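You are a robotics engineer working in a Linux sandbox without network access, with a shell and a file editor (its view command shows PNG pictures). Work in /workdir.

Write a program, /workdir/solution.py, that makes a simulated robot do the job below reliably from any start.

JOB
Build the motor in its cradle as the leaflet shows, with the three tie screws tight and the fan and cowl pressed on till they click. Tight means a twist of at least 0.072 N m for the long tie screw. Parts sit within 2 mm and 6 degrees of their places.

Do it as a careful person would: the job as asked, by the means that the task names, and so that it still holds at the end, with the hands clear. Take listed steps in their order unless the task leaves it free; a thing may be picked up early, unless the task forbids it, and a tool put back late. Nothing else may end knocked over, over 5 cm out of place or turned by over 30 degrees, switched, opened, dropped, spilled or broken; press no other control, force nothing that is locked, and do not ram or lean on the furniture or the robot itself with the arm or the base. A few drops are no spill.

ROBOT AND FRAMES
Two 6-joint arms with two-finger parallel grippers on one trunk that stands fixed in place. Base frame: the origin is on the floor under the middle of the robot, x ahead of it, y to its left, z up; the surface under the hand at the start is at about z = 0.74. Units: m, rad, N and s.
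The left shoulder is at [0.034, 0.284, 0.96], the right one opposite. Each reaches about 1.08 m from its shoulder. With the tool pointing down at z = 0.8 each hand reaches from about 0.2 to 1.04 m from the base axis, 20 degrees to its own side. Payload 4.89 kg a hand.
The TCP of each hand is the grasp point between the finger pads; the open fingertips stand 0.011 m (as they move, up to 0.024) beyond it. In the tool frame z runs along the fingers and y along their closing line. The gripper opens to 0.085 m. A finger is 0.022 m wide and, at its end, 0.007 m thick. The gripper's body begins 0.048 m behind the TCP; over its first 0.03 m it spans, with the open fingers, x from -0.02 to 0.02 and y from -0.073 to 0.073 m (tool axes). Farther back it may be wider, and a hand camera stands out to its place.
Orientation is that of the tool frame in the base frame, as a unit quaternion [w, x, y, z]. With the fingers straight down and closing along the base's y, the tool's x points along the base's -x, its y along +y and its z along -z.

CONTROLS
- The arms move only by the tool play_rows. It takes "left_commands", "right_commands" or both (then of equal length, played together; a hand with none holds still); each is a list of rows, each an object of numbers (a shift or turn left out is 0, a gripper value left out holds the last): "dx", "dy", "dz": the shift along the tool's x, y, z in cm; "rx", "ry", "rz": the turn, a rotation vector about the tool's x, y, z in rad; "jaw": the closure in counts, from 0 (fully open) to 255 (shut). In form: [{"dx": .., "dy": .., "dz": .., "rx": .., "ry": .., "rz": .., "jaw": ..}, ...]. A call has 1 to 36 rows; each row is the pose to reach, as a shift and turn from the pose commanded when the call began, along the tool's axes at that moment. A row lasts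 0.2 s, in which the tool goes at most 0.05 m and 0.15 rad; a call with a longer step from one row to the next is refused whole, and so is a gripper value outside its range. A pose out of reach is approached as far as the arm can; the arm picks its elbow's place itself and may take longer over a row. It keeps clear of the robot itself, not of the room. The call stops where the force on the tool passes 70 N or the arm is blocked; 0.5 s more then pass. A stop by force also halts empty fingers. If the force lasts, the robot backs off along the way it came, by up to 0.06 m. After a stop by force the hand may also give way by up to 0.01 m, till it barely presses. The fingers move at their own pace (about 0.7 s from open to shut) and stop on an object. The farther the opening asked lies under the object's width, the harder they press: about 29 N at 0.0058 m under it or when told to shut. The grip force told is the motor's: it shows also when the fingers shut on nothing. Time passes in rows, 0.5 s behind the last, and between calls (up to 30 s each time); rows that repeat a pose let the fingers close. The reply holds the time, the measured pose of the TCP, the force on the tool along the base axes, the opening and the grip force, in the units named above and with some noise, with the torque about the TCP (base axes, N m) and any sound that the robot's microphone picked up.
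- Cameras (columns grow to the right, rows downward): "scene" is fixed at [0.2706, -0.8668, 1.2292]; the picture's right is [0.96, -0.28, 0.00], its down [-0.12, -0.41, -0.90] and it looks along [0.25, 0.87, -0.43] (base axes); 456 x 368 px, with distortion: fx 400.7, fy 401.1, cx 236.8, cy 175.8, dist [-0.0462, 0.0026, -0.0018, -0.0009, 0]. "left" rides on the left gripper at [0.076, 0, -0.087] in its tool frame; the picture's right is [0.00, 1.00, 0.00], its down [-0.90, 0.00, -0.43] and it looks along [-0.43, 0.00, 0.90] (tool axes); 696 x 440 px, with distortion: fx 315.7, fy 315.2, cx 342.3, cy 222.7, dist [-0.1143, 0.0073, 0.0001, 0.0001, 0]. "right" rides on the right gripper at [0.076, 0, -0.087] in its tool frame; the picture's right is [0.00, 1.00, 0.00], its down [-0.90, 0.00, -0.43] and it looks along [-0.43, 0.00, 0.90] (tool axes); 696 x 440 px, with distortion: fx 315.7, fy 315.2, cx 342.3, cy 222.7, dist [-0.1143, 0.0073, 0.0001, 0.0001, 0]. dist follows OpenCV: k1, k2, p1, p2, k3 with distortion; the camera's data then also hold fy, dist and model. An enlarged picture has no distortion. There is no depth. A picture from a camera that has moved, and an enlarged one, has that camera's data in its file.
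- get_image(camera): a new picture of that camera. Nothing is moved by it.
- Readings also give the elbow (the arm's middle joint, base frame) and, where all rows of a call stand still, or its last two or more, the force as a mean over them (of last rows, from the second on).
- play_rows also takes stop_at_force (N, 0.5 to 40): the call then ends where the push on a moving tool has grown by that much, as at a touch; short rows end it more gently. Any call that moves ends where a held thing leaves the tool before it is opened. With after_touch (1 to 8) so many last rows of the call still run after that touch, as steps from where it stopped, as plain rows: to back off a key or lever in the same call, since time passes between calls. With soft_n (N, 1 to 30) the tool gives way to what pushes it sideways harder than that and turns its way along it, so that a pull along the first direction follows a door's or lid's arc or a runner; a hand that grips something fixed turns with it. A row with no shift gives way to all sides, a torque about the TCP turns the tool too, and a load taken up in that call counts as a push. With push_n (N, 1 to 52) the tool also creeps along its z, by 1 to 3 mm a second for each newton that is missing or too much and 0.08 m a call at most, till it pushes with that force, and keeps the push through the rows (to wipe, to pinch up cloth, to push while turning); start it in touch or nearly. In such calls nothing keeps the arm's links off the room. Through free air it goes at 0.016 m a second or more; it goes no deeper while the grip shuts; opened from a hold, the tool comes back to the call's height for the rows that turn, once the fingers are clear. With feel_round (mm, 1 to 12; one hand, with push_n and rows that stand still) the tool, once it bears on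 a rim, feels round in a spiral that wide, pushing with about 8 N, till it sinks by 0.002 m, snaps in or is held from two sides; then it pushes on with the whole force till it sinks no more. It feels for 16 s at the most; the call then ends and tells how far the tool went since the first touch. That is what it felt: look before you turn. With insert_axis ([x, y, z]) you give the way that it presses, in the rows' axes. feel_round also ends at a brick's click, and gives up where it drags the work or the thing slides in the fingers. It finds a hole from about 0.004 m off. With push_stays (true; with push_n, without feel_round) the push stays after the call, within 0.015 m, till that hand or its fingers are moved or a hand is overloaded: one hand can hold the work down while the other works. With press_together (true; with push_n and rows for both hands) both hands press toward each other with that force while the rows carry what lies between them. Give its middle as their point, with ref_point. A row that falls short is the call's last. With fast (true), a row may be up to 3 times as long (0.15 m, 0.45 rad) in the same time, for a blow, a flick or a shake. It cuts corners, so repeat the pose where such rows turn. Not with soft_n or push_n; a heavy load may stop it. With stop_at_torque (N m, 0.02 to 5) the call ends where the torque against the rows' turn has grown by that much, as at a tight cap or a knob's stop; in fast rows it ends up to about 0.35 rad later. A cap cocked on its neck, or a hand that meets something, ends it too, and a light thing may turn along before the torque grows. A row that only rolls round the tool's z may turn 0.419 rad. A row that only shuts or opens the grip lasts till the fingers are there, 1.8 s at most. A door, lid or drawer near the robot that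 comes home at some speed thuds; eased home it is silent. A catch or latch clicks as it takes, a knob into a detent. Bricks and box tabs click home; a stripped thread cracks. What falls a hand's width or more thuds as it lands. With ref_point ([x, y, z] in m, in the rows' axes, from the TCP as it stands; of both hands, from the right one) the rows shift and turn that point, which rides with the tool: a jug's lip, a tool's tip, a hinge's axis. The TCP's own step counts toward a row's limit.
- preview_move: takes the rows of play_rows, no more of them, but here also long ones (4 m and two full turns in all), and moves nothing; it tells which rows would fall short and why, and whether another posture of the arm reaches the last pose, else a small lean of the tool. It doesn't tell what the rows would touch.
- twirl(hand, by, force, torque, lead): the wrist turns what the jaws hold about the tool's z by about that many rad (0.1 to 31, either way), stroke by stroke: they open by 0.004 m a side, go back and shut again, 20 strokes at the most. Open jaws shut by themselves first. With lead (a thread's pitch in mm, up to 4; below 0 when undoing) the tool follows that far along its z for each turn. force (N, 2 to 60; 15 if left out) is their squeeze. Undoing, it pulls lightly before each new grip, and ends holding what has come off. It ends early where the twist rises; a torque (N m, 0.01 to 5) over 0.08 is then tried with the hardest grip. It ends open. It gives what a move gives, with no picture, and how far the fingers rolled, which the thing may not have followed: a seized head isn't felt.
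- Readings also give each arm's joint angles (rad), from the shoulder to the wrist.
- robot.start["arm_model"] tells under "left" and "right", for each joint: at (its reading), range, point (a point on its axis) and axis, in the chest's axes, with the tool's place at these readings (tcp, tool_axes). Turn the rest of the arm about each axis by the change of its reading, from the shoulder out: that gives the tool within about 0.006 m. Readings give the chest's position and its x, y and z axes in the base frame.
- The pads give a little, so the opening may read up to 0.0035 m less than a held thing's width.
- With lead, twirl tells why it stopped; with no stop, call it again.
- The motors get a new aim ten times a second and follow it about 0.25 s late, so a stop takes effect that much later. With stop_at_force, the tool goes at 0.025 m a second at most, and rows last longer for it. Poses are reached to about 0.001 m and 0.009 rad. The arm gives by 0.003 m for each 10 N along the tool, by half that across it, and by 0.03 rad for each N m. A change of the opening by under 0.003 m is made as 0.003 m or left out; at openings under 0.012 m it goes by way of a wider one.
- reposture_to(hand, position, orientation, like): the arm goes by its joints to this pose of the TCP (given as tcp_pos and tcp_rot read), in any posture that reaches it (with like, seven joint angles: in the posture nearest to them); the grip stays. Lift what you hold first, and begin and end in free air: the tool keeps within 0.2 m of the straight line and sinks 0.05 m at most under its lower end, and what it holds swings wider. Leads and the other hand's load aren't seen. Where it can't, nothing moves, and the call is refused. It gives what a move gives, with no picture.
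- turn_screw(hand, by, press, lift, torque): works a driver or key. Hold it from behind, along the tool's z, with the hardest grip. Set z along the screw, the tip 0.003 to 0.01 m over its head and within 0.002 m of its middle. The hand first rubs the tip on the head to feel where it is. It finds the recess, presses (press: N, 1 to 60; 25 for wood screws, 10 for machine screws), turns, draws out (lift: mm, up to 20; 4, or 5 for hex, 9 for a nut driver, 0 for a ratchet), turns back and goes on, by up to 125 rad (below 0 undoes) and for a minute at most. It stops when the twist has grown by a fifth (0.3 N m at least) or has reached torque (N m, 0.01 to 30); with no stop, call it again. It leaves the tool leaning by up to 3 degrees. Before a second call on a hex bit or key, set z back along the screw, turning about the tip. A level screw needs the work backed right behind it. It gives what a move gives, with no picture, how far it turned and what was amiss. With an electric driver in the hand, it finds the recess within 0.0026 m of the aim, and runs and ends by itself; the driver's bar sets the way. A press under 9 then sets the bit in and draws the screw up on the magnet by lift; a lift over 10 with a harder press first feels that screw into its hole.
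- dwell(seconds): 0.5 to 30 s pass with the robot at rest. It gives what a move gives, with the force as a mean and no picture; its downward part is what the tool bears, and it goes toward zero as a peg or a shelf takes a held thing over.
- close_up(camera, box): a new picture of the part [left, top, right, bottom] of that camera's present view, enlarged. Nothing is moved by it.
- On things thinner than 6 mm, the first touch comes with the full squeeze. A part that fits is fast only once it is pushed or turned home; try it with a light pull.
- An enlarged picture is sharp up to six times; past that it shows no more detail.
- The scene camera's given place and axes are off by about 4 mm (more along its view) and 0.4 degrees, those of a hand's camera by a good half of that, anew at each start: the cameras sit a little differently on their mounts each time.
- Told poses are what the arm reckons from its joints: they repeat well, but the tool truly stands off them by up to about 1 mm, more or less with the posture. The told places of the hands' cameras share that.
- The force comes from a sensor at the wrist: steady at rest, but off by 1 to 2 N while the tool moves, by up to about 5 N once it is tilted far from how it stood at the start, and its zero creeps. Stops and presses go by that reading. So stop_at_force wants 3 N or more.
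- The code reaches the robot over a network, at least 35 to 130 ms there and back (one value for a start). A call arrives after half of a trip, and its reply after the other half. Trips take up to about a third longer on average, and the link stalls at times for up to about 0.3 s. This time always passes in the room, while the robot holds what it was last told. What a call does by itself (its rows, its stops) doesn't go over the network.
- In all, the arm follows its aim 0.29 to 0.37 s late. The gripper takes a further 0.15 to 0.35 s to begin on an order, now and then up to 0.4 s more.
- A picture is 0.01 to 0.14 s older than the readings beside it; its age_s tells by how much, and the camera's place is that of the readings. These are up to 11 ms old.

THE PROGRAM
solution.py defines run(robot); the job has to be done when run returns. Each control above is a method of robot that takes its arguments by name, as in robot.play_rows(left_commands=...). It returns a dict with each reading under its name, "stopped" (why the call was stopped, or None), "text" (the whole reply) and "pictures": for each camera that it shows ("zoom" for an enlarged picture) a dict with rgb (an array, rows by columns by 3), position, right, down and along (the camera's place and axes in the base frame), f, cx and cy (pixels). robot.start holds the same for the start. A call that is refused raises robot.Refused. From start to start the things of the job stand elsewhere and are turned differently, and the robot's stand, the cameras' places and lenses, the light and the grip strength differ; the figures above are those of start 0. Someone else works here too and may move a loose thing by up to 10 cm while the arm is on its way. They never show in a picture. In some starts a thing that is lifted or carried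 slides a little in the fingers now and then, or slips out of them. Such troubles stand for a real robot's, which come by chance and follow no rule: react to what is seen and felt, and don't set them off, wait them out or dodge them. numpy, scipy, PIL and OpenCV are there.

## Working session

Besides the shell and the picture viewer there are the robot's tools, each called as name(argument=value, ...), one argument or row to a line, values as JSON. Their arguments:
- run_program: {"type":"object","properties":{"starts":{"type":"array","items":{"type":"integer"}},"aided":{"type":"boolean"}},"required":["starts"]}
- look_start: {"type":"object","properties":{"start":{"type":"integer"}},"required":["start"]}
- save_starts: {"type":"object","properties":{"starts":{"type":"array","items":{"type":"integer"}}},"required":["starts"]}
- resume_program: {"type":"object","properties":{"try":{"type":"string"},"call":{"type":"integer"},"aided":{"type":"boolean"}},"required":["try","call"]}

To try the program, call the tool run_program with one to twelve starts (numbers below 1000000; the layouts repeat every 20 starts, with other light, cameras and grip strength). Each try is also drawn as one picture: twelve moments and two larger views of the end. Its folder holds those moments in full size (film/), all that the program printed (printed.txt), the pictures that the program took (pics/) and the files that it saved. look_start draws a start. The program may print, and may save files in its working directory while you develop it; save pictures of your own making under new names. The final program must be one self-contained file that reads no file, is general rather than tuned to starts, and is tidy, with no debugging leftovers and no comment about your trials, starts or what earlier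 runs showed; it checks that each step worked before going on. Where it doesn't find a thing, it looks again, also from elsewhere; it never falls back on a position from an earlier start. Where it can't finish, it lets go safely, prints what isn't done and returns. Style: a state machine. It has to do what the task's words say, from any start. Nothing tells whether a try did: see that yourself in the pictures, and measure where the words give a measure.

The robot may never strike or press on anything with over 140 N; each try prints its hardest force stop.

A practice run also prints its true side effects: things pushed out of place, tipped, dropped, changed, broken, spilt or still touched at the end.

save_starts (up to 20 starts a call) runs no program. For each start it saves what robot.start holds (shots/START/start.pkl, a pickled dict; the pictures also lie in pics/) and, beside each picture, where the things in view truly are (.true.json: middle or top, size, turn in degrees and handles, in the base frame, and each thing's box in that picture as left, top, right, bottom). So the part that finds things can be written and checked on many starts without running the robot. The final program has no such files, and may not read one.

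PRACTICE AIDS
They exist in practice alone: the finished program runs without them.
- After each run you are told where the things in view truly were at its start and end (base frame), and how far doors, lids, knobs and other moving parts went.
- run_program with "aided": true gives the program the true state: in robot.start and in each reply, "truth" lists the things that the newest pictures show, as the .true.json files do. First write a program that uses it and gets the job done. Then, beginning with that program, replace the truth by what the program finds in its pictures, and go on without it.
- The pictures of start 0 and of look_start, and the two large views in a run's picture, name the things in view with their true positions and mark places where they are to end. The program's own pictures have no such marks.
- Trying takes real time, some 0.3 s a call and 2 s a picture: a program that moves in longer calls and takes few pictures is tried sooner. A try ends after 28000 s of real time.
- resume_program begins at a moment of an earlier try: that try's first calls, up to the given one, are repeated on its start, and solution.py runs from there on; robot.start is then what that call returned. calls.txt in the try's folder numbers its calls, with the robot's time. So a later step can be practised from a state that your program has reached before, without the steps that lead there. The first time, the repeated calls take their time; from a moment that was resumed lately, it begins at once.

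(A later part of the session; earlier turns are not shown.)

run_program(
  starts=[9,2,4,5,8,13,15,17],
  aided=true,
)

```text
start 9: the program ran to its end; ended at 438 s after 250 calls; force stops 0; side effects: none; picture: runs/043_start9/film.png
truly, at the start (base frame, m): round motor flange middle [0.312, 0.21, 0.752], turned -97.0 degrees; small sealed bearing middle [0.309, 0.353, 0.744], turned -97.0 degrees; small sealed bearing middle [0.408, 0.382, 0.744], turned -52.0 degrees; finned motor stator middle [0.596, 0.107, 0.773], turned -56.0 degrees; motor rotor middle [0.495, 0.315, 0.81], turned -90.0 degrees; motor end shield middle [0.431, -0.156, 0.759], turned -98.0 degrees; rubber shaft seal middle [0.284, -0.134, 0.744], turned -91.0 degrees; long tie screw middle [0.525, -0.127, 0.776], turned -90.0 degrees; long tie screw middle [0.525, -0.165, 0.776], turned -90.0 degrees; long tie screw middle [0.525, -0.203, 0.776], turned -90.0 degrees; cooling fan middle [0.4, -0.263, 0.746], turned -123.0 degrees; fan cowl middle [0.418, -0.385, 0.76], turned -119.0 degrees; cross screwdriver middle [0.518, -0.295, 0.845], turned 101.0 degrees; masking tape middle [0.805, -0.335, 0.752], turned -84.0 degrees; leaflet middle [0.814, -0.006, 0.873], turned -92.0 degrees; ear defenders middle [0.805, 0.475, 0.781], turned -75.0 degrees
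truly, at the end (base frame, m): round motor flange middle [0.455, 0.025, 0.783], turned -90.0 degrees; small sealed bearing middle [0.455, 0.025, 0.791], turned -98.0 degrees; small sealed bearing middle [0.455, 0.025, 0.848], turned -52.0 degrees; finned motor stator middle [0.455, 0.025, 0.814], turned -56.0 degrees; motor rotor middle [0.455, 0.025, 0.82], turned -86.0 degrees; motor end shield middle [0.461, 0.025, 0.846], turned -90.0 degrees; rubber shaft seal middle [0.284, -0.134, 0.744], turned -91.0 degrees; long tie screw middle [0.525, -0.127, 0.776], turned -90.0 degrees; long tie screw middle [0.525, -0.165, 0.776], turned -90.0 degrees; long tie screw middle [0.525, -0.203, 0.776], turned -90.0 degrees; cooling fan middle [0.4, -0.263, 0.746], turned -123.0 degrees; fan cowl middle [0.418, -0.385, 0.76], turned -119.0 degrees; cross screwdriver middle [0.518, -0.295, 0.845], turned 101.0 degrees; leaflet middle [0.814, -0.006, 0.873], turned -92.0 degrees
the stator isn't where it was; trying again
the rotor has slipped out of the fingers; trying again
the end shield has slipped out of the fingers; trying again
calls 250 t 438.3 todo ['tie screw', 'tie screw', 'tie screw', 'seal', 'fan', 'cowl']

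start 2: the program ran to its end; ended at 514 s after 282 calls; force stops 0; side effects: none; picture: runs/043_start2/film.png
truly, at the start (base frame, m): round motor flange middle [0.403, 0.16, 0.752], turned -77.0 degrees; small sealed bearing middle [0.414, 0.286, 0.744], turned -70.0 degrees; small sealed bearing middle [0.279, 0.293, 0.744], turned -115.0 degrees; finned motor stator middle [0.533, 0.207, 0.773], turned -89.0 degrees; motor rotor middle [0.495, 0.315, 0.81], turned -90.0 degrees; motor end shield middle [0.375, -0.115, 0.759], turned -76.0 degrees; rubber shaft seal middle [0.292, -0.172, 0.744], turned -55.0 degrees; long tie screw middle [0.525, -0.127, 0.776], turned -90.0 degrees; long tie screw middle [0.525, -0.165, 0.776], turned -90.0 degrees; long tie screw middle [0.525, -0.203, 0.776], turned -90.0 degrees; cooling fan middle [0.438, -0.242, 0.746], turned -125.0 degrees; fan cowl middle [0.393, -0.326, 0.76], turned -73.0 degrees; cross screwdriver middle [0.518, -0.295, 0.845], turned 101.0 degrees; leaflet middle [0.773, 0.046, 0.873], turned -94.0 degrees; ear defenders middle [0.805, 0.475, 0.781], turned -75.0 degrees; masking tape middle [0.805, -0.335, 0.752], turned -84.0 degrees
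truly, at the end (base frame, m): round motor flange middle [0.455, 0.025, 0.783], turned -90.0 degrees; small sealed bearing middle [0.455, 0.025, 0.848], turned -66.0 degrees; finned motor stator middle [0.455, 0.025, 0.814], turned -70.0 degrees; motor rotor middle [0.455, 0.025, 0.82], turned -115.0 degrees; motor end shield middle [0.461, 0.025, 0.846], turned -90.0 degrees; rubber shaft seal middle [0.292, -0.172, 0.744], turned -55.0 degrees; long tie screw middle [0.525, -0.127, 0.776], turned -90.0 degrees; long tie screw middle [0.525, -0.165, 0.776], turned -90.0 degrees; long tie screw middle [0.525, -0.203, 0.776], turned -90.0 degrees; cooling fan middle [0.438, -0.242, 0.746], turned -125.0 degrees; fan cowl middle [0.393, -0.326, 0.76], turned -73.0 degrees; leaflet middle [0.773, 0.046, 0.873], turned -94.0 degrees; cross screwdriver middle [0.518, -0.295, 0.845], turned 101.0 degrees
the stator has slipped out of the fingers; trying again
the rotor has slipped out of the fingers; trying again
the bearing has slipped out of the fingers; trying again
calls 282 t 513.5 todo ['tie screw', 'tie screw', 'tie screw', 'seal', 'fan', 'cowl']

start 4: the program ran to its end; ended at 619 s after 319 calls; force stops 0; side effects: none; picture: runs/043_start4/film.png
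truly, at the start (base frame, m): round motor flange middle [0.33, 0.197, 0.752], turned -76.0 degrees; small sealed bearing middle [0.276, 0.345, 0.744], turned -69.0 degrees; small sealed bearing middle [0.481, 0.429, 0.744], turned -52.0 degrees; finned motor stator middle [0.592, 0.099, 0.773], turned -116.0 degrees; motor rotor middle [0.495, 0.315, 0.81], turned -90.0 degrees; motor end shield middle [0.428, -0.11, 0.759], turned -91.0 degrees; rubber shaft seal middle [0.284, -0.246, 0.744], turned -97.0 degrees; long tie screw middle [0.525, -0.127, 0.776], turned -90.0 degrees; long tie screw middle [0.525, -0.165, 0.776], turned -90.0 degrees; long tie screw middle [0.525, -0.203, 0.776], turned -90.0 degrees; cooling fan middle [0.39, -0.203, 0.746], turned -123.0 degrees; fan cowl middle [0.379, -0.336, 0.76], turned -96.0 degrees; cross screwdriver middle [0.518, -0.295, 0.845], turned 101.0 degrees; leaflet middle [0.759, 0.033, 0.873], turned -94.0 degrees; masking tape middle [0.805, -0.335, 0.752], turned -84.0 degrees; ear defenders middle [0.805, 0.475, 0.781], turned -75.0 degrees
truly, at the end (base frame, m): round motor flange middle [0.455, 0.025, 0.783], turned -90.0 degrees; small sealed bearing middle [0.455, 0.025, 0.791], turned -52.0 degrees; finned motor stator middle [0.455, 0.025, 0.814], turned -117.0 degrees; motor rotor middle [0.455, 0.025, 0.82], turned -91.0 degrees; motor end shield middle [0.451, 0.02, 0.846], turned 150.0 degrees; rubber shaft seal middle [0.284, -0.246, 0.744], turned -97.0 degrees; long tie screw middle [0.525, -0.127, 0.776], turned -90.0 degrees; long tie screw middle [0.525, -0.165, 0.776], turned -90.0 degrees; long tie screw middle [0.525, -0.203, 0.776], turned -90.0 degrees; cooling fan middle [0.39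, -0.203, 0.746], turned -123.0 degrees; fan cowl middle [0.379, -0.336, 0.76], turned -96.0 degrees; leaflet middle [0.759, 0.033, 0.873], turned -94.0 degrees; cross screwdriver middle [0.518, -0.295, 0.845], turned 101.0 degrees
the bearing has slipped out of the fingers; trying again
the rotor has slipped out of the fingers; trying again
the end shield has slipped out of the fingers; trying again
calls 319 t 619.2 todo ['tie screw', 'tie screw', 'tie screw', 'seal', 'fan', 'cowl']

start 5: the program ran to its end; ended at 582 s after 318 calls; force stops 0; side effects: none; picture: runs/043_start5/film.png
truly, at the start (base frame, m): round motor flange middle [0.363, 0.168, 0.752], turned -95.0 degrees; small sealed bearing middle [0.435, 0.313, 0.744], turned -123.0 degrees; small sealed bearing middle [0.468, 0.408, 0.744], turned -103.0 degrees; finned motor stator middle [0.537, 0.188, 0.773], turned -120.0 degrees; motor rotor middle [0.495, 0.315, 0.81], turned -90.0 degrees; motor end shield middle [0.353, -0.099, 0.759], turned -109.0 degrees; rubber shaft seal middle [0.283, -0.231, 0.744], turned -99.0 degrees; long tie screw middle [0.525, -0.127, 0.776], turned -90.0 degrees; long tie screw middle [0.525, -0.165, 0.776], turned -90.0 degrees; long tie screw middle [0.525, -0.203, 0.776], turned -90.0 degrees; cooling fan middle [0.408, -0.227, 0.746], turned -84.0 degrees; fan cowl middle [0.297, -0.338, 0.76], turned -87.0 degrees; cross screwdriver middle [0.518, -0.295, 0.845], turned 102.0 degrees; masking tape middle [0.805, -0.335, 0.752], turned -84.0 degrees; leaflet middle [0.772, 0.149, 0.873], turned -91.0 degrees; marker pen middle [0.805, -0.505, 0.749], turned -25.0 degrees
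truly, at the end (base frame, m): round motor flange middle [0.455, 0.025, 0.783], turned -90.0 degrees; small sealed bearing middle [0.455, 0.025, 0.791], turned -93.0 degrees; small sealed bearing middle [0.455, 0.025, 0.848], turned -53.0 degrees; finned motor stator middle [0.455, 0.026, 0.814], turned -120.0 degrees; motor rotor middle [0.455, 0.025, 0.82], turned -78.0 degrees; motor end shield middle [0.461, 0.025, 0.846], turned -90.0 degrees; rubber shaft seal middle [0.283, -0.231, 0.744], turned -99.0 degrees; long tie screw middle [0.525, -0.127, 0.776], turned -90.0 degrees; long tie screw middle [0.525, -0.165, 0.776], turned -90.0 degrees; long tie screw middle [0.525, -0.203, 0.776], turned -90.0 degrees; cooling fan middle [0.408, -0.227, 0.746], turned -84.0 degrees; fan cowl middle [0.297, -0.338, 0.76], turned -87.0 degrees; cross screwdriver middle [0.518, -0.295, 0.845], turned 102.0 degrees; leaflet middle [0.772, 0.149, 0.873], turned -91.0 degrees
the flange has slipped out of the fingers; trying again
the flange has slipped out of the fingers; trying again
the flange isn't where it was; trying again
the flange isn't where it was; trying again
the flange doesn't go in; trying again
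the rotor has slipped out of the fingers; trying again
the bearing has slipped out of the fingers; trying again
calls 318 t 582.4 todo ['tie screw', 'tie screw', 'tie screw', 'seal', 'fan', 'cowl']

start 8: the program ran to its end; ended at 811 s after 342 calls; force stops 0; side effects: none; picture: runs/043_start8/film.png
truly, at the start (base frame, m): round motor flange middle [0.324, 0.208, 0.752], turned -86.0 degrees; small sealed bearing middle [0.43, 0.317, 0.744], turned -107.0 degrees; small sealed bearing middle [0.36, 0.428, 0.744], turned -106.0 degrees; finned motor stator middle [0.623, 0.064, 0.773], turned -82.0 degrees; motor rotor middle [0.495, 0.315, 0.81], turned -90.0 degrees; motor end shield middle [0.334, -0.052, 0.759], turned -126.0 degrees; rubber shaft seal middle [0.391, -0.269, 0.744], turned -99.0 degrees; long tie screw middle [0.525, -0.127, 0.776], turned -90.0 degrees; long tie screw middle [0.525, -0.165, 0.776], turned -90.0 degrees; long tie screw middle [0.525, -0.203, 0.776], turned -90.0 degrees; cooling fan middle [0.344, -0.149, 0.746], turned -100.0 degrees; fan cowl middle [0.284, -0.322, 0.76], turned -88.0 degrees; cross screwdriver middle [0.518, -0.295, 0.845], turned 101.0 degrees; masking tape middle [0.805, -0.335, 0.752], turned -84.0 degrees; leaflet middle [0.797, -0.005, 0.873], turned -89.0 degrees; marker pen middle [0.805, -0.505, 0.749], turned -25.0 degrees
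truly, at the end (base frame, m): round motor flange middle [0.455, 0.025, 0.783], turned -90.0 degrees; small sealed bearing middle [0.43, 0.317, 0.744], turned -107.0 degrees; small sealed bearing middle [0.455, 0.025, 0.791], turned -105.0 degrees; finned motor stator middle [0.456, 0.025, 0.814], turned 106.0 degrees; motor rotor middle [0.495, 0.315, 0.81], turned -146.0 degrees; motor end shield middle [0.334, -0.052, 0.759], turned -126.0 degrees; rubber shaft seal middle [0.391, -0.269, 0.744], turned -99.0 degrees; long tie screw middle [0.525, -0.127, 0.776], turned -90.0 degrees; long tie screw middle [0.525, -0.165, 0.776], turned -90.0 degrees; long tie screw middle [0.525, -0.203, 0.776], turned -90.0 degrees; cooling fan middle [0.344, -0.149, 0.746], turned -100.0 degrees; fan cowl middle [0.284, -0.322, 0.76], turned -88.0 degrees; cross screwdriver middle [0.518, -0.295, 0.845], turned 101.0 degrees
the stator has slipped out of the fingers; trying again
the rotor has slipped out of the fingers; trying again
the rotor doesn't go in; trying again
the rotor doesn't go in; trying again
the rotor doesn't go in; trying again
the rotor doesn't go in; trying again
the rotor doesn't go in; trying again
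the rotor doesn't go in; trying again
the rotor doesn't go in; trying again
the rotor doesn't go in; trying again
the rotor doesn't go in; trying again
the rotor doesn't go in; trying again
the rotor doesn't go in; trying again
the rotor doesn't go in; trying again
the rotor doesn't go in; trying again
Stopped: the rotor doesn't go in. Not done: rotor, bearing, end shield, tie screw, tie screw, tie screw, seal, fan, cowl
calls 342 t 811.4 todo ['rotor', 'bearing', 'end shield', 'tie screw', 'tie screw', 'tie screw', 'seal', 'fan', 'cowl']

start 13: the program ran to its end; ended at 842 s after 459 calls; force stops 0; side effects: mo shield on the floor; picture: runs/043_start13/film.png
truly, at the start (base frame, m): round motor flange middle [0.36, 0.107, 0.752], turned -74.0 degrees; small sealed bearing middle [0.413, 0.291, 0.744], turned -114.0 degrees; small sealed bearing middle [0.294, 0.362, 0.744], turned -117.0 degrees; finned motor stator middle [0.579, 0.096, 0.773], turned -61.0 degrees; motor rotor middle [0.495, 0.315, 0.81], turned -90.0 degrees; motor end shield middle [0.319, -0.016, 0.759], turned -78.0 degrees; rubber shaft seal middle [0.289, -0.185, 0.744], turned -129.0 degrees; long tie screw middle [0.525, -0.127, 0.776], turned -90.0 degrees; long tie screw middle [0.525, -0.165, 0.776], turned -90.0 degrees; long tie screw middle [0.525, -0.203, 0.776], turned -90.0 degrees; cooling fan middle [0.355, -0.137, 0.746], turned -73.0 degrees; fan cowl middle [0.326, -0.375, 0.76], turned -104.0 degrees; cross screwdriver middle [0.518, -0.295, 0.845], turned 102.0 degrees; masking tape middle [0.805, -0.335, 0.752], turned -84.0 degrees; leaflet middle [0.762, -0.019, 0.873], turned -97.0 degrees; marker pen middle [0.805, -0.505, 0.749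], turned -25.0 degrees
truly, at the end (base frame, m): round motor flange middle [0.455, 0.025, 0.783], turned -90.0 degrees; small sealed bearing middle [0.455, 0.025, 0.791], turned -172.0 degrees; small sealed bearing middle [0.455, 0.024, 0.848], turned -114.0 degrees; finned motor stator middle [0.455, 0.025, 0.814], turned -62.0 degrees; motor rotor middle [0.455, 0.025, 0.82], turned -124.0 degrees; motor end shield middle [0.559, 0.169, 0.018], turned -127.0 degrees; rubber shaft seal middle [0.289, -0.185, 0.744], turned -129.0 degrees; long tie screw middle [0.525, -0.127, 0.776], turned -90.0 degrees; long tie screw middle [0.525, -0.165, 0.776], turned -90.0 degrees; long tie screw middle [0.525, -0.203, 0.776], turned -90.0 degrees; cooling fan middle [0.355, -0.137, 0.746], turned -73.0 degrees; fan cowl middle [0.326, -0.375, 0.76], turned -104.0 degrees; cross screwdriver middle [0.518, -0.295, 0.845], turned 102.0 degrees
the bearing has slipped out of the fingers; trying again
the bearing has slipped out of the fingers; trying again
the stator has slipped out of the fingers; trying again
the rotor has slipped out of the fingers; trying again
the rotor has slipped out of the fingers; trying again
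the end shield has slipped out of the fingers; trying again
the end shield isn't to be found; trying again
the end shield isn't to be found; trying again
Stopped: the end shield isn't to be found. Not done: end shield, tie screw, tie screw, tie screw, seal, fan, cowl
calls 459 t 842.3 todo ['end shield', 'tie screw', 'tie screw', 'tie screw', 'seal', 'fan', 'cowl']

start 15: the program ran to its end; ended at 466 s after 272 calls; force stops 0; side effects: none; picture: runs/043_start15/film.png
truly, at the start (base frame, m): round motor flange middle [0.328, 0.173, 0.752], turned -117.0 degrees; small sealed bearing middle [0.315, 0.359, 0.744], turned -83.0 degrees; small sealed bearing middle [0.43, 0.377, 0.744], turned -95.0 degrees; finned motor stator middle [0.608, 0.175, 0.773], turned -112.0 degrees; motor rotor middle [0.495, 0.315, 0.81], turned -90.0 degrees; motor end shield middle [0.31, -0.021, 0.759], turned -119.0 degrees; rubber shaft seal middle [0.399, -0.205, 0.744], turned -68.0 degrees; long tie screw middle [0.525, -0.127, 0.776], turned -90.0 degrees; long tie screw middle [0.525, -0.165, 0.776], turned -90.0 degrees; long tie screw middle [0.525, -0.203, 0.776], turned -90.0 degrees; cooling fan middle [0.374, -0.136, 0.746], turned -72.0 degrees; fan cowl middle [0.363, -0.36, 0.76], turned -110.0 degrees; cross screwdriver middle [0.518, -0.295, 0.845], turned 101.0 degrees; leaflet middle [0.793, 0.071, 0.873], turned -83.0 degrees; ear defenders middle [0.805, 0.475, 0.781], turned -75.0 degrees; masking tape middle [0.805, -0.335, 0.752], turned -84.0 degrees
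truly, at the end (base frame, m): round motor flange middle [0.455, 0.025, 0.783], turned -90.0 degrees; small sealed bearing middle [0.455, 0.025, 0.848], turned -25.0 degrees; finned motor stator middle [0.455, 0.025, 0.814], turned -112.0 degrees; motor rotor middle [0.455, 0.025, 0.82], turned -89.0 degrees; motor end shield middle [0.461, 0.025, 0.846], turned -90.0 degrees; rubber shaft seal middle [0.399, -0.205, 0.744], turned -68.0 degrees; long tie screw middle [0.525, -0.127, 0.776], turned -90.0 degrees; long tie screw middle [0.525, -0.165, 0.776], turned -90.0 degrees; long tie screw middle [0.525, -0.203, 0.776], turned -90.0 degrees; cooling fan middle [0.374, -0.136, 0.746], turned -72.0 degrees; cross screwdriver middle [0.518, -0.295, 0.845], turned 101.0 degrees; leaflet middle [0.793, 0.071, 0.873], turned -83.0 degrees
the flange has slipped out of the fingers; trying again
the flange isn't where it was; trying again
the rotor has slipped out of the fingers; trying again
the bearing has slipped out of the fingers; trying again
calls 272 t 465.8 todo ['tie screw', 'tie screw', 'tie screw', 'seal', 'fan', 'cowl']

start 17: the program ran to its end; ended at 525 s after 290 calls; force stops 0; side effects: none; picture: runs/043_start17/film.png
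truly, at the start (base frame, m): round motor flange middle [0.448, 0.189, 0.752], turned -74.0 degrees; small sealed bearing middle [0.273, 0.337, 0.744], turned -74.0 degrees; small sealed bearing middle [0.417, 0.337, 0.744], turned -118.0 degrees; finned motor stator middle [0.602, 0.139, 0.773], turned -62.0 degrees; motor rotor middle [0.495, 0.315, 0.81], turned -90.0 degrees; motor end shield middle [0.38, -0.048, 0.759], turned -106.0 degrees; rubber shaft seal middle [0.359, -0.234, 0.744], turned -121.0 degrees; long tie screw middle [0.525, -0.127, 0.776], turned -90.0 degrees; long tie screw middle [0.525, -0.165, 0.776], turned -90.0 degrees; long tie screw middle [0.525, -0.203, 0.776], turned -90.0 degrees; cooling fan middle [0.439, -0.154, 0.746], turned -100.0 degrees; fan cowl middle [0.332, -0.368, 0.76], turned -75.0 degrees; cross screwdriver middle [0.518, -0.295, 0.845], turned 101.0 degrees; masking tape middle [0.805, -0.335, 0.752], turned -84.0 degrees; leaflet middle [0.771, 0.078, 0.873], turned -87.0 degrees; marker pen middle [0.805, -0.505, 0.749], turned -25.0 degrees
truly, at the end (base frame, m): round motor flange middle [0.455, 0.025, 0.783], turned -90.0 degrees; small sealed bearing middle [0.455, 0.025, 0.791], turned -13.0 degrees; small sealed bearing middle [0.455, 0.025, 0.848], turned -118.0 degrees; finned motor stator middle [0.455, 0.025, 0.814], turned -62.0 degrees; motor rotor middle [0.455, 0.025, 0.82], turned 152.0 degrees; motor end shield middle [0.461, 0.025, 0.846], turned -90.0 degrees; rubber shaft seal middle [0.359, -0.234, 0.744], turned -121.0 degrees; long tie screw middle [0.525, -0.127, 0.776], turned -90.0 degrees; long tie screw middle [0.525, -0.165, 0.776], turned -90.0 degrees; long tie screw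 middle [0.525, -0.203, 0.776], turned -90.0 degrees; cooling fan middle [0.439, -0.154, 0.746], turned -100.0 degrees; fan cowl middle [0.332, -0.368, 0.76], turned -75.0 degrees; leaflet middle [0.771, 0.078, 0.873], turned -87.0 degrees; cross screwdriver middle [0.518, -0.295, 0.845], turned 101.0 degrees
the bearing has slipped out of the fingers; trying again
the rotor has slipped out of the fingers; trying again
the end shield has slipped out of the fingers; trying again
calls 290 t 524.9 todo ['tie screw', 'tie screw', 'tie screw', 'seal', 'fan', 'cowl']
```

```bash
cd /workdir; python3 dev/sl.py 043_start8 | sed -n '/INJECT/,$p' | cut -c1-3800; echo; python3 dev/sl.py 043_start13 | sed -n '/INJECT end/,$p' | cut -c1-900
```

```text
[choose stator 89] [sight 90] m013 flange .75 [locate 93] m014 stator .67 d(1.9 -0.2 0.1) m015 stator .63 [grip 97] [carry 101] !! INJECT stator 0.4 !! the stator has slipped out of the fingers; trying again [search 103] change m016 [735] exam m017 0.30 at (581.8 92.8 29.0) tilt 90 truth off [ 1 -1  0] t90 y-10
[choose stator 113] [sight 114] m018 flange .75 [locate 118] astray left 0 y-88 l0 at (581.8 92.8 30.2) tilt 90 truth off [ 1 -1  1] t90 y-10 [grip 120] [present 124] [offer 126] m019 stator .64 d(-2.8 -1.1 -1.1) [locate 134] astray right top y-22 l0 at (346.2 143.8 263.0) tilt 0 truth off [-1  0  1] t0 y85 [grip 136] [carry 143] m020 stator .66 m021 stator .66 [insert 145] #150 (454.4 24.5 99.1) w57.7 STOP T:stator (455 24 74) y106 t0 [check 152] m022 stator .69
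[choose rotor 155] [sight 157] m023 stator .57 [locate 160] m024 rotor .62 m025 rotor .64 [grip 164] [carry 168] !! INJECT rotor 0.5 !! the rotor has slipped out of the fingers; trying again [search 170] m026 rotor .10 d(2.2 2.1 0.1) change m027 [1713, 19] exam m028 0.64 at (469.5 126.7 16.3) tilt 98 truth off [  2  11 -11] t69 y-16
[choose rotor 187] [sight 188] m029 stator .63 d(-1.3 1.1 0.1) [locate 192] astray left 0 y-98 l0 at (469.5 126.7 17.1) tilt 98 truth off [  2  11 -10] t69 y-16 [grip 194] [present 198] [offer 200] m030 rotor .32 d(0.4 3.7 -5.0) [locate 208] astray right top y-22 l0 at (347.5 143.0 296.3) tilt 0 truth off [-3 -8 12] t167 y-169 [grip 210] [carry 217] m031 rotor .51 d(-1.6 -0.1 0.1) m032 rotor .51 d(-1.6 -0.1 0.1) [insert 219] #223 (456.9 24.4 152.5) w8.7 STOP T:rotor (455 25 80) y-146 t179 !! the rotor doesn't go in; trying again [carry 225] m033 rotor .53 m034 rotor .53 m035 stator .60 [insert 228] #231 (457.1 24.9 152.8) w8.7 STOP T:rotor (455 25 80) y-146 t179 !! the rotor doesn't go in; trying again [carry 233] m036 rotor .50 m037 rotor .50 m038 stator .59 [insert 236] #239 (457.7 24.2 152.6) w8.7 STOP T:rotor (455 24 80) y-146 t179 !! the rotor doesn't go in; trying again [carry 241] m039 rotor .51 m040 rotor .51 d(-0.3 0.1 -1.2) m041 stator .58 [insert 244] #247 (458.6 25.5 152.8) w8.7 STOP T:rotor (456 25 80) y-146 t178 !! the rotor doesn't go in; trying again [carry 249] m042 rotor .53 m043 rotor .53 m044 stator .60 [insert 252] #255 (457.1 25.3 152.9) w8.7 STOP T:rotor (455 25 80) y-146 t179 !! the rotor doesn't go in; trying again [carry 257] m045 rotor .52 d(1.8 0.2 0.1) m046 rotor .52 d(1.8 0.2 0.1) m047 stator .57 [insert 260] #265 (459.5 23.9 152.8) w8.7 STOP T:rotor (456 24 80) y-146 t178 !! the rotor doesn't go in; trying again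 [carry 267] m048 rotor .52 d(-1.5 0.3 -0.1) m049 rotor .52 d(-1.5 0.3 -0.1) m050 stator .60 [insert 270] #273 (457.2 27.0 152.7) w8.7 STOP T:rotor (455 26 80) y-146 t179 !! the rotor doesn't go in; trying again [carry 275] m051 rotor .54 m052 rotor .54 m053 stator .57 [insert 278] #282 (456.9 25.2 152.7) w8.7 STOP T:rotor (455 25 80) y-146 t180 !! the rotor doesn't go in; trying again [carry 284] m054 rotor .52 d(1.6 0.6 0.0) m055 rotor .52 d(1.3 0.5 -1.1) m056 stator .57 [insert 287] #293 (459.8 26.0 152.8) w8.7 STOP T:rotor (456 25 80) y-146 t178 !! the rotor doesn't go in; trying again [carry 295] m057 rotor .53 d(-2.6 -0.2 0.0) m058 rotor .53 d(-2.6 -0.2 0.0) m059 stator .61 [insert 298] #301 (455.6 26.9 152.9) w8.7 STOP T:rotor (455 26 80) y-146 t179 !! the rotor doesn't go in; trying again [carry 303] m060 rotor .51 d(2.8 -0.6 0.1) m061 rotor .51 d(2.8 -0.6 0.1) m062 stator .60 [insert 306] #309 (459.4 24.7 152.8) w8.7 STOP T:rotor (456 24 80) y-146 t179 !! the rotor doesn't go in; trying again [carry 311] m063 rotor .51 m064 rotor .51 m065 stator .57 [insert 314] #317 (459.2 27.2 152.9) w8.7 STOP T:rotor (456 26 80) y-146 t178 !! the rotor doesn't go in; trying again [carry 319] m066 rotor .51 m067 rotor .51 d(-0.8 -0.8 -1.2) m068 stator .56 [insert 322] #325 (455.6 25.0 152.8) w8.7 STOP T:rotor (455 25 80) y-146 t179 !! the rotor doesn't go in; trying again [carry 327] m069 rotor .51 d(2.5 0.5 -0.1) m070 rotor .51 d(2.5 0.5 -0.1) m071 stator .61 [insert 330] #333 (460.7 25.3 152.8) w8.7 STOP T:rotor (456 25 80) y-146 t178 [give_up 335] !! Stopped: the rotor doesn't go in. Not done: rotor, bearing, end shield, tie screw, tie screw, tie screw, seal, fan, cowl #338 (499.8 315.0 143.1) w8.7 STOP T:rotor (496 315 70) y-146 t178 !! calls 342 t 811.4 todo ['rotor', 'bearing',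 'end shield', 'tie screw', 'tie screw', 'tie screw', 'seal', 'fan', 'cowl']

[choose end shield 287] [sight 289] m048 rotor .55 d(1.4 -0.3 0.1) [locate 292] m049 shield .74 d(2.4 1.0 -0.5) m050 shield .76 [grip 296] [carry 300] !! INJECT end shield 0.4 #301 (374.2 0.6 181.2) w50.0 heard: thud T:shield (175 -2 -209) y-93 t168 #302 (374.2 0.7 181.2) w50.0 heard: thud, thud T:shield (558 168 -719) y-122 t174 !! the end shield has slipped out of the fingers; trying again [search 302] change m051 [] change m052 [] change m053 [] change m054 [] change m055 [] change m056 [] change m057 [] change m058 [] change m059 [] change m060 [] !! the end shield isn't to be found; trying again [search 354] change m061 [] change m062 [] change m063 [] change m064 [] change m065 [] change m066 [] change m067 [] change m068 [] change m069 [] change m070 [] !! the end shield isn't to be found; trying again [search 406] change m071 [] change m072 [] change m073 [] change m074 [] change
```

```bash
cd /workdir; for s in 5 15; do python3 dev/sl.py 043_start$s | sed -n '2,/choose bearing/p' | cut -c1-1500; echo; done; python3 dev/sl.py 043_start9 | sed -n '3,5p' | cut -c1-900
```

```text
[choose flange 37] [sight 38] m001 cradle .83 [locate 41] m002 flange .74 m003 flange .72 [grip 45] [carry 49] !! INJECT flange 0.25 !! the flange has slipped out of the fingers; trying again [search 51]
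[choose flange 55] [sight 56] m004 cradle .84 [locate 58] m005 flange .73 m006 flange .72 [grip 62] [carry 66] #67 (431.3 60.9 100.4) w19.4 the held thing left the tool;  T:flange (405 108 17) y-107 t10 !! the flange has slipped out of the fingers; trying again [search 67]
[choose flange 71] [sight 72] m007 cradle .83 [locate 74] m008 flange .34 d(1.0 -2.3 0.5) m009 flange .29 !! the flange isn't where it was; trying again [search 78]
[choose flange 82] [sight 83] m010 cradle .84 [locate 85] m011 flange .34 d(0.7 -2.4 0.5) m012 flange .27 !! the flange isn't where it was; trying again [search 89]
[choose flange 93] [sight 94] m013 cradle .84 [locate 96] m014 flange .35 d(0.4 -2.4 0.5) m015 flange .31 [grip 100] #102 (403.5 107.1 40.5) w42.2 STOP [carry 105] m016 flange .27 m017 flange .33 d(-0.4 -0.5 -2.8) [insert 107] #109 (454.7 25.1 76.9) w32.7 STOP T:flange (454 26 52) y-90 t5 !! the flange doesn't go in; trying again [carry 111] m018 flange .41 m019 flange .43 d(-1.1 0.2 1.3) m020 cradle .43 [insert 114] [check 118] m021 flange .73
[choose bearing 121] [sight 122] m022 flange .78 [locate 125] m023 bearing .84 m024 bearing .74 [grip 129] [carry 133] m025 bearing .80 m026 bearing .80 [insert 135] #137 (454.5 25.9 76.4) w25.8 STOP T:bearing (455 26 54) y-94 t0 [press 139] #143 (454.1 25.4 78.5) w12.9 STOP [check 144] m027 bearing .80

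[choose flange 37] [sight 38] m001 cradle .84 [locate 41] m002 flange .79 m003 flange .72 [grip 45] [carry 49] !! INJECT flange 0.45 !! the flange has slipped out of the fingers; trying again [search 51]
[choose flange 55] [sight 56] m004 cradle .84 [locate 58] m005 flange .43 m006 flange .35 !! the flange isn't where it was; trying again [search 62]
[choose flange 66] [sight 67] m007 cradle .85 [locate 69] m008 flange .43 d(0.6 -1.4 0.2) m009 flange .36 [grip 73] [carry 77] m010 flange .38 m011 flange .40 d(0.3 -0.3 -1.6) [insert 79] #81 (454.3 24.7 66.7) w32.9 STOP T:flange (455 25 43) y-90 t0 [check 83] m012 flange .72
[choose bearing 86] [sight 88] m013 flange .79 [locate 91] m014 bearing .88 m015 bearing .69 [grip 95] [set_down 99] #105 (362.0 359.8 28.0) w25.5 STOP T:bearing (361 360 4) y-81 t0

[choose bearing 62] [sight 64] m007 flange .79 [locate 67] m008 bearing .86 m009 bearing .73 [grip 71] [set_down 75] #81 (340.8 320.4 27.7) w25.6 STOP T:bearing (341 320 4) y-97 t0
[choose bearing 84] [sight 85] m010 flange .79 [locate 88] m011 bearing .78 m012 bearing .81 [grip 92] [carry 96] m013 bearing .79 m014 bearing .79 [insert 98] #100 (454.5 24.5 77.0) w25.6 STOP T:bearing (455 25 54) y-97 t0 [press 102] #106 (454.4 24.2 79.5) w12.8 STOP [check 107] m015 bearing .78
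[choose stator 110] [sight 111] m016 flange .76 [locate 114] m017 stator .09 d(9.4 -4.9 0.1) !! the stator isn't where it was; trying again [search 116]
```

```bash
cd /workdir; ls; wc -l src/*.py; cat dev/cfg.py; cat dev/build.sh
```

```text
dev
log.txt
pics
runs
shots
solution.py
src
start0
v
  104 src/a_head.py
  133 src/b_shape.py
   70 src/b_table.py
  424 src/c_vision.py
  155 src/d_arm.py
  135 src/e_bench.py
  832 src/f_task.py
 1853 total
PLAN = {9: {3: ('c', .05), 5: ('c', .1)},
        2: {2: ('c', .15), 3: ('c', .12), 4: ('c', .4)},
        4: {1: ('c', .3), 3: ('c', .2), 5: ('c', .25)},
        5: {0: ('c', .25), 3: ('c', .3), 4: ('c', .15)},
        8: {2: ('c', .4), 3: ('c', .5)},
        13: {2: ('c', .25), 3: ('c', .4), 5: ('c', .4)},
        15: {0: ('c', .45), 3: ('c', .0), 4: ('c', .6)},
        17: {1: ('c', .5), 3: ('c', .7), 5: ('c', .3)}}
LIMIT = {None: 1500}
NO_TIGHTEN = []
KEEP_DRIVER = []
_STOP = STOP
def STOP(b, name): return _STOP(b, name) or bool(b.todo) and STEPS.index(b.step) > 5
#!/bin/bash
# usage: build.sh [extra files]  -> solution.py
cd /workdir; cat src/[a-z]_*.py "$@" > solution.py
```

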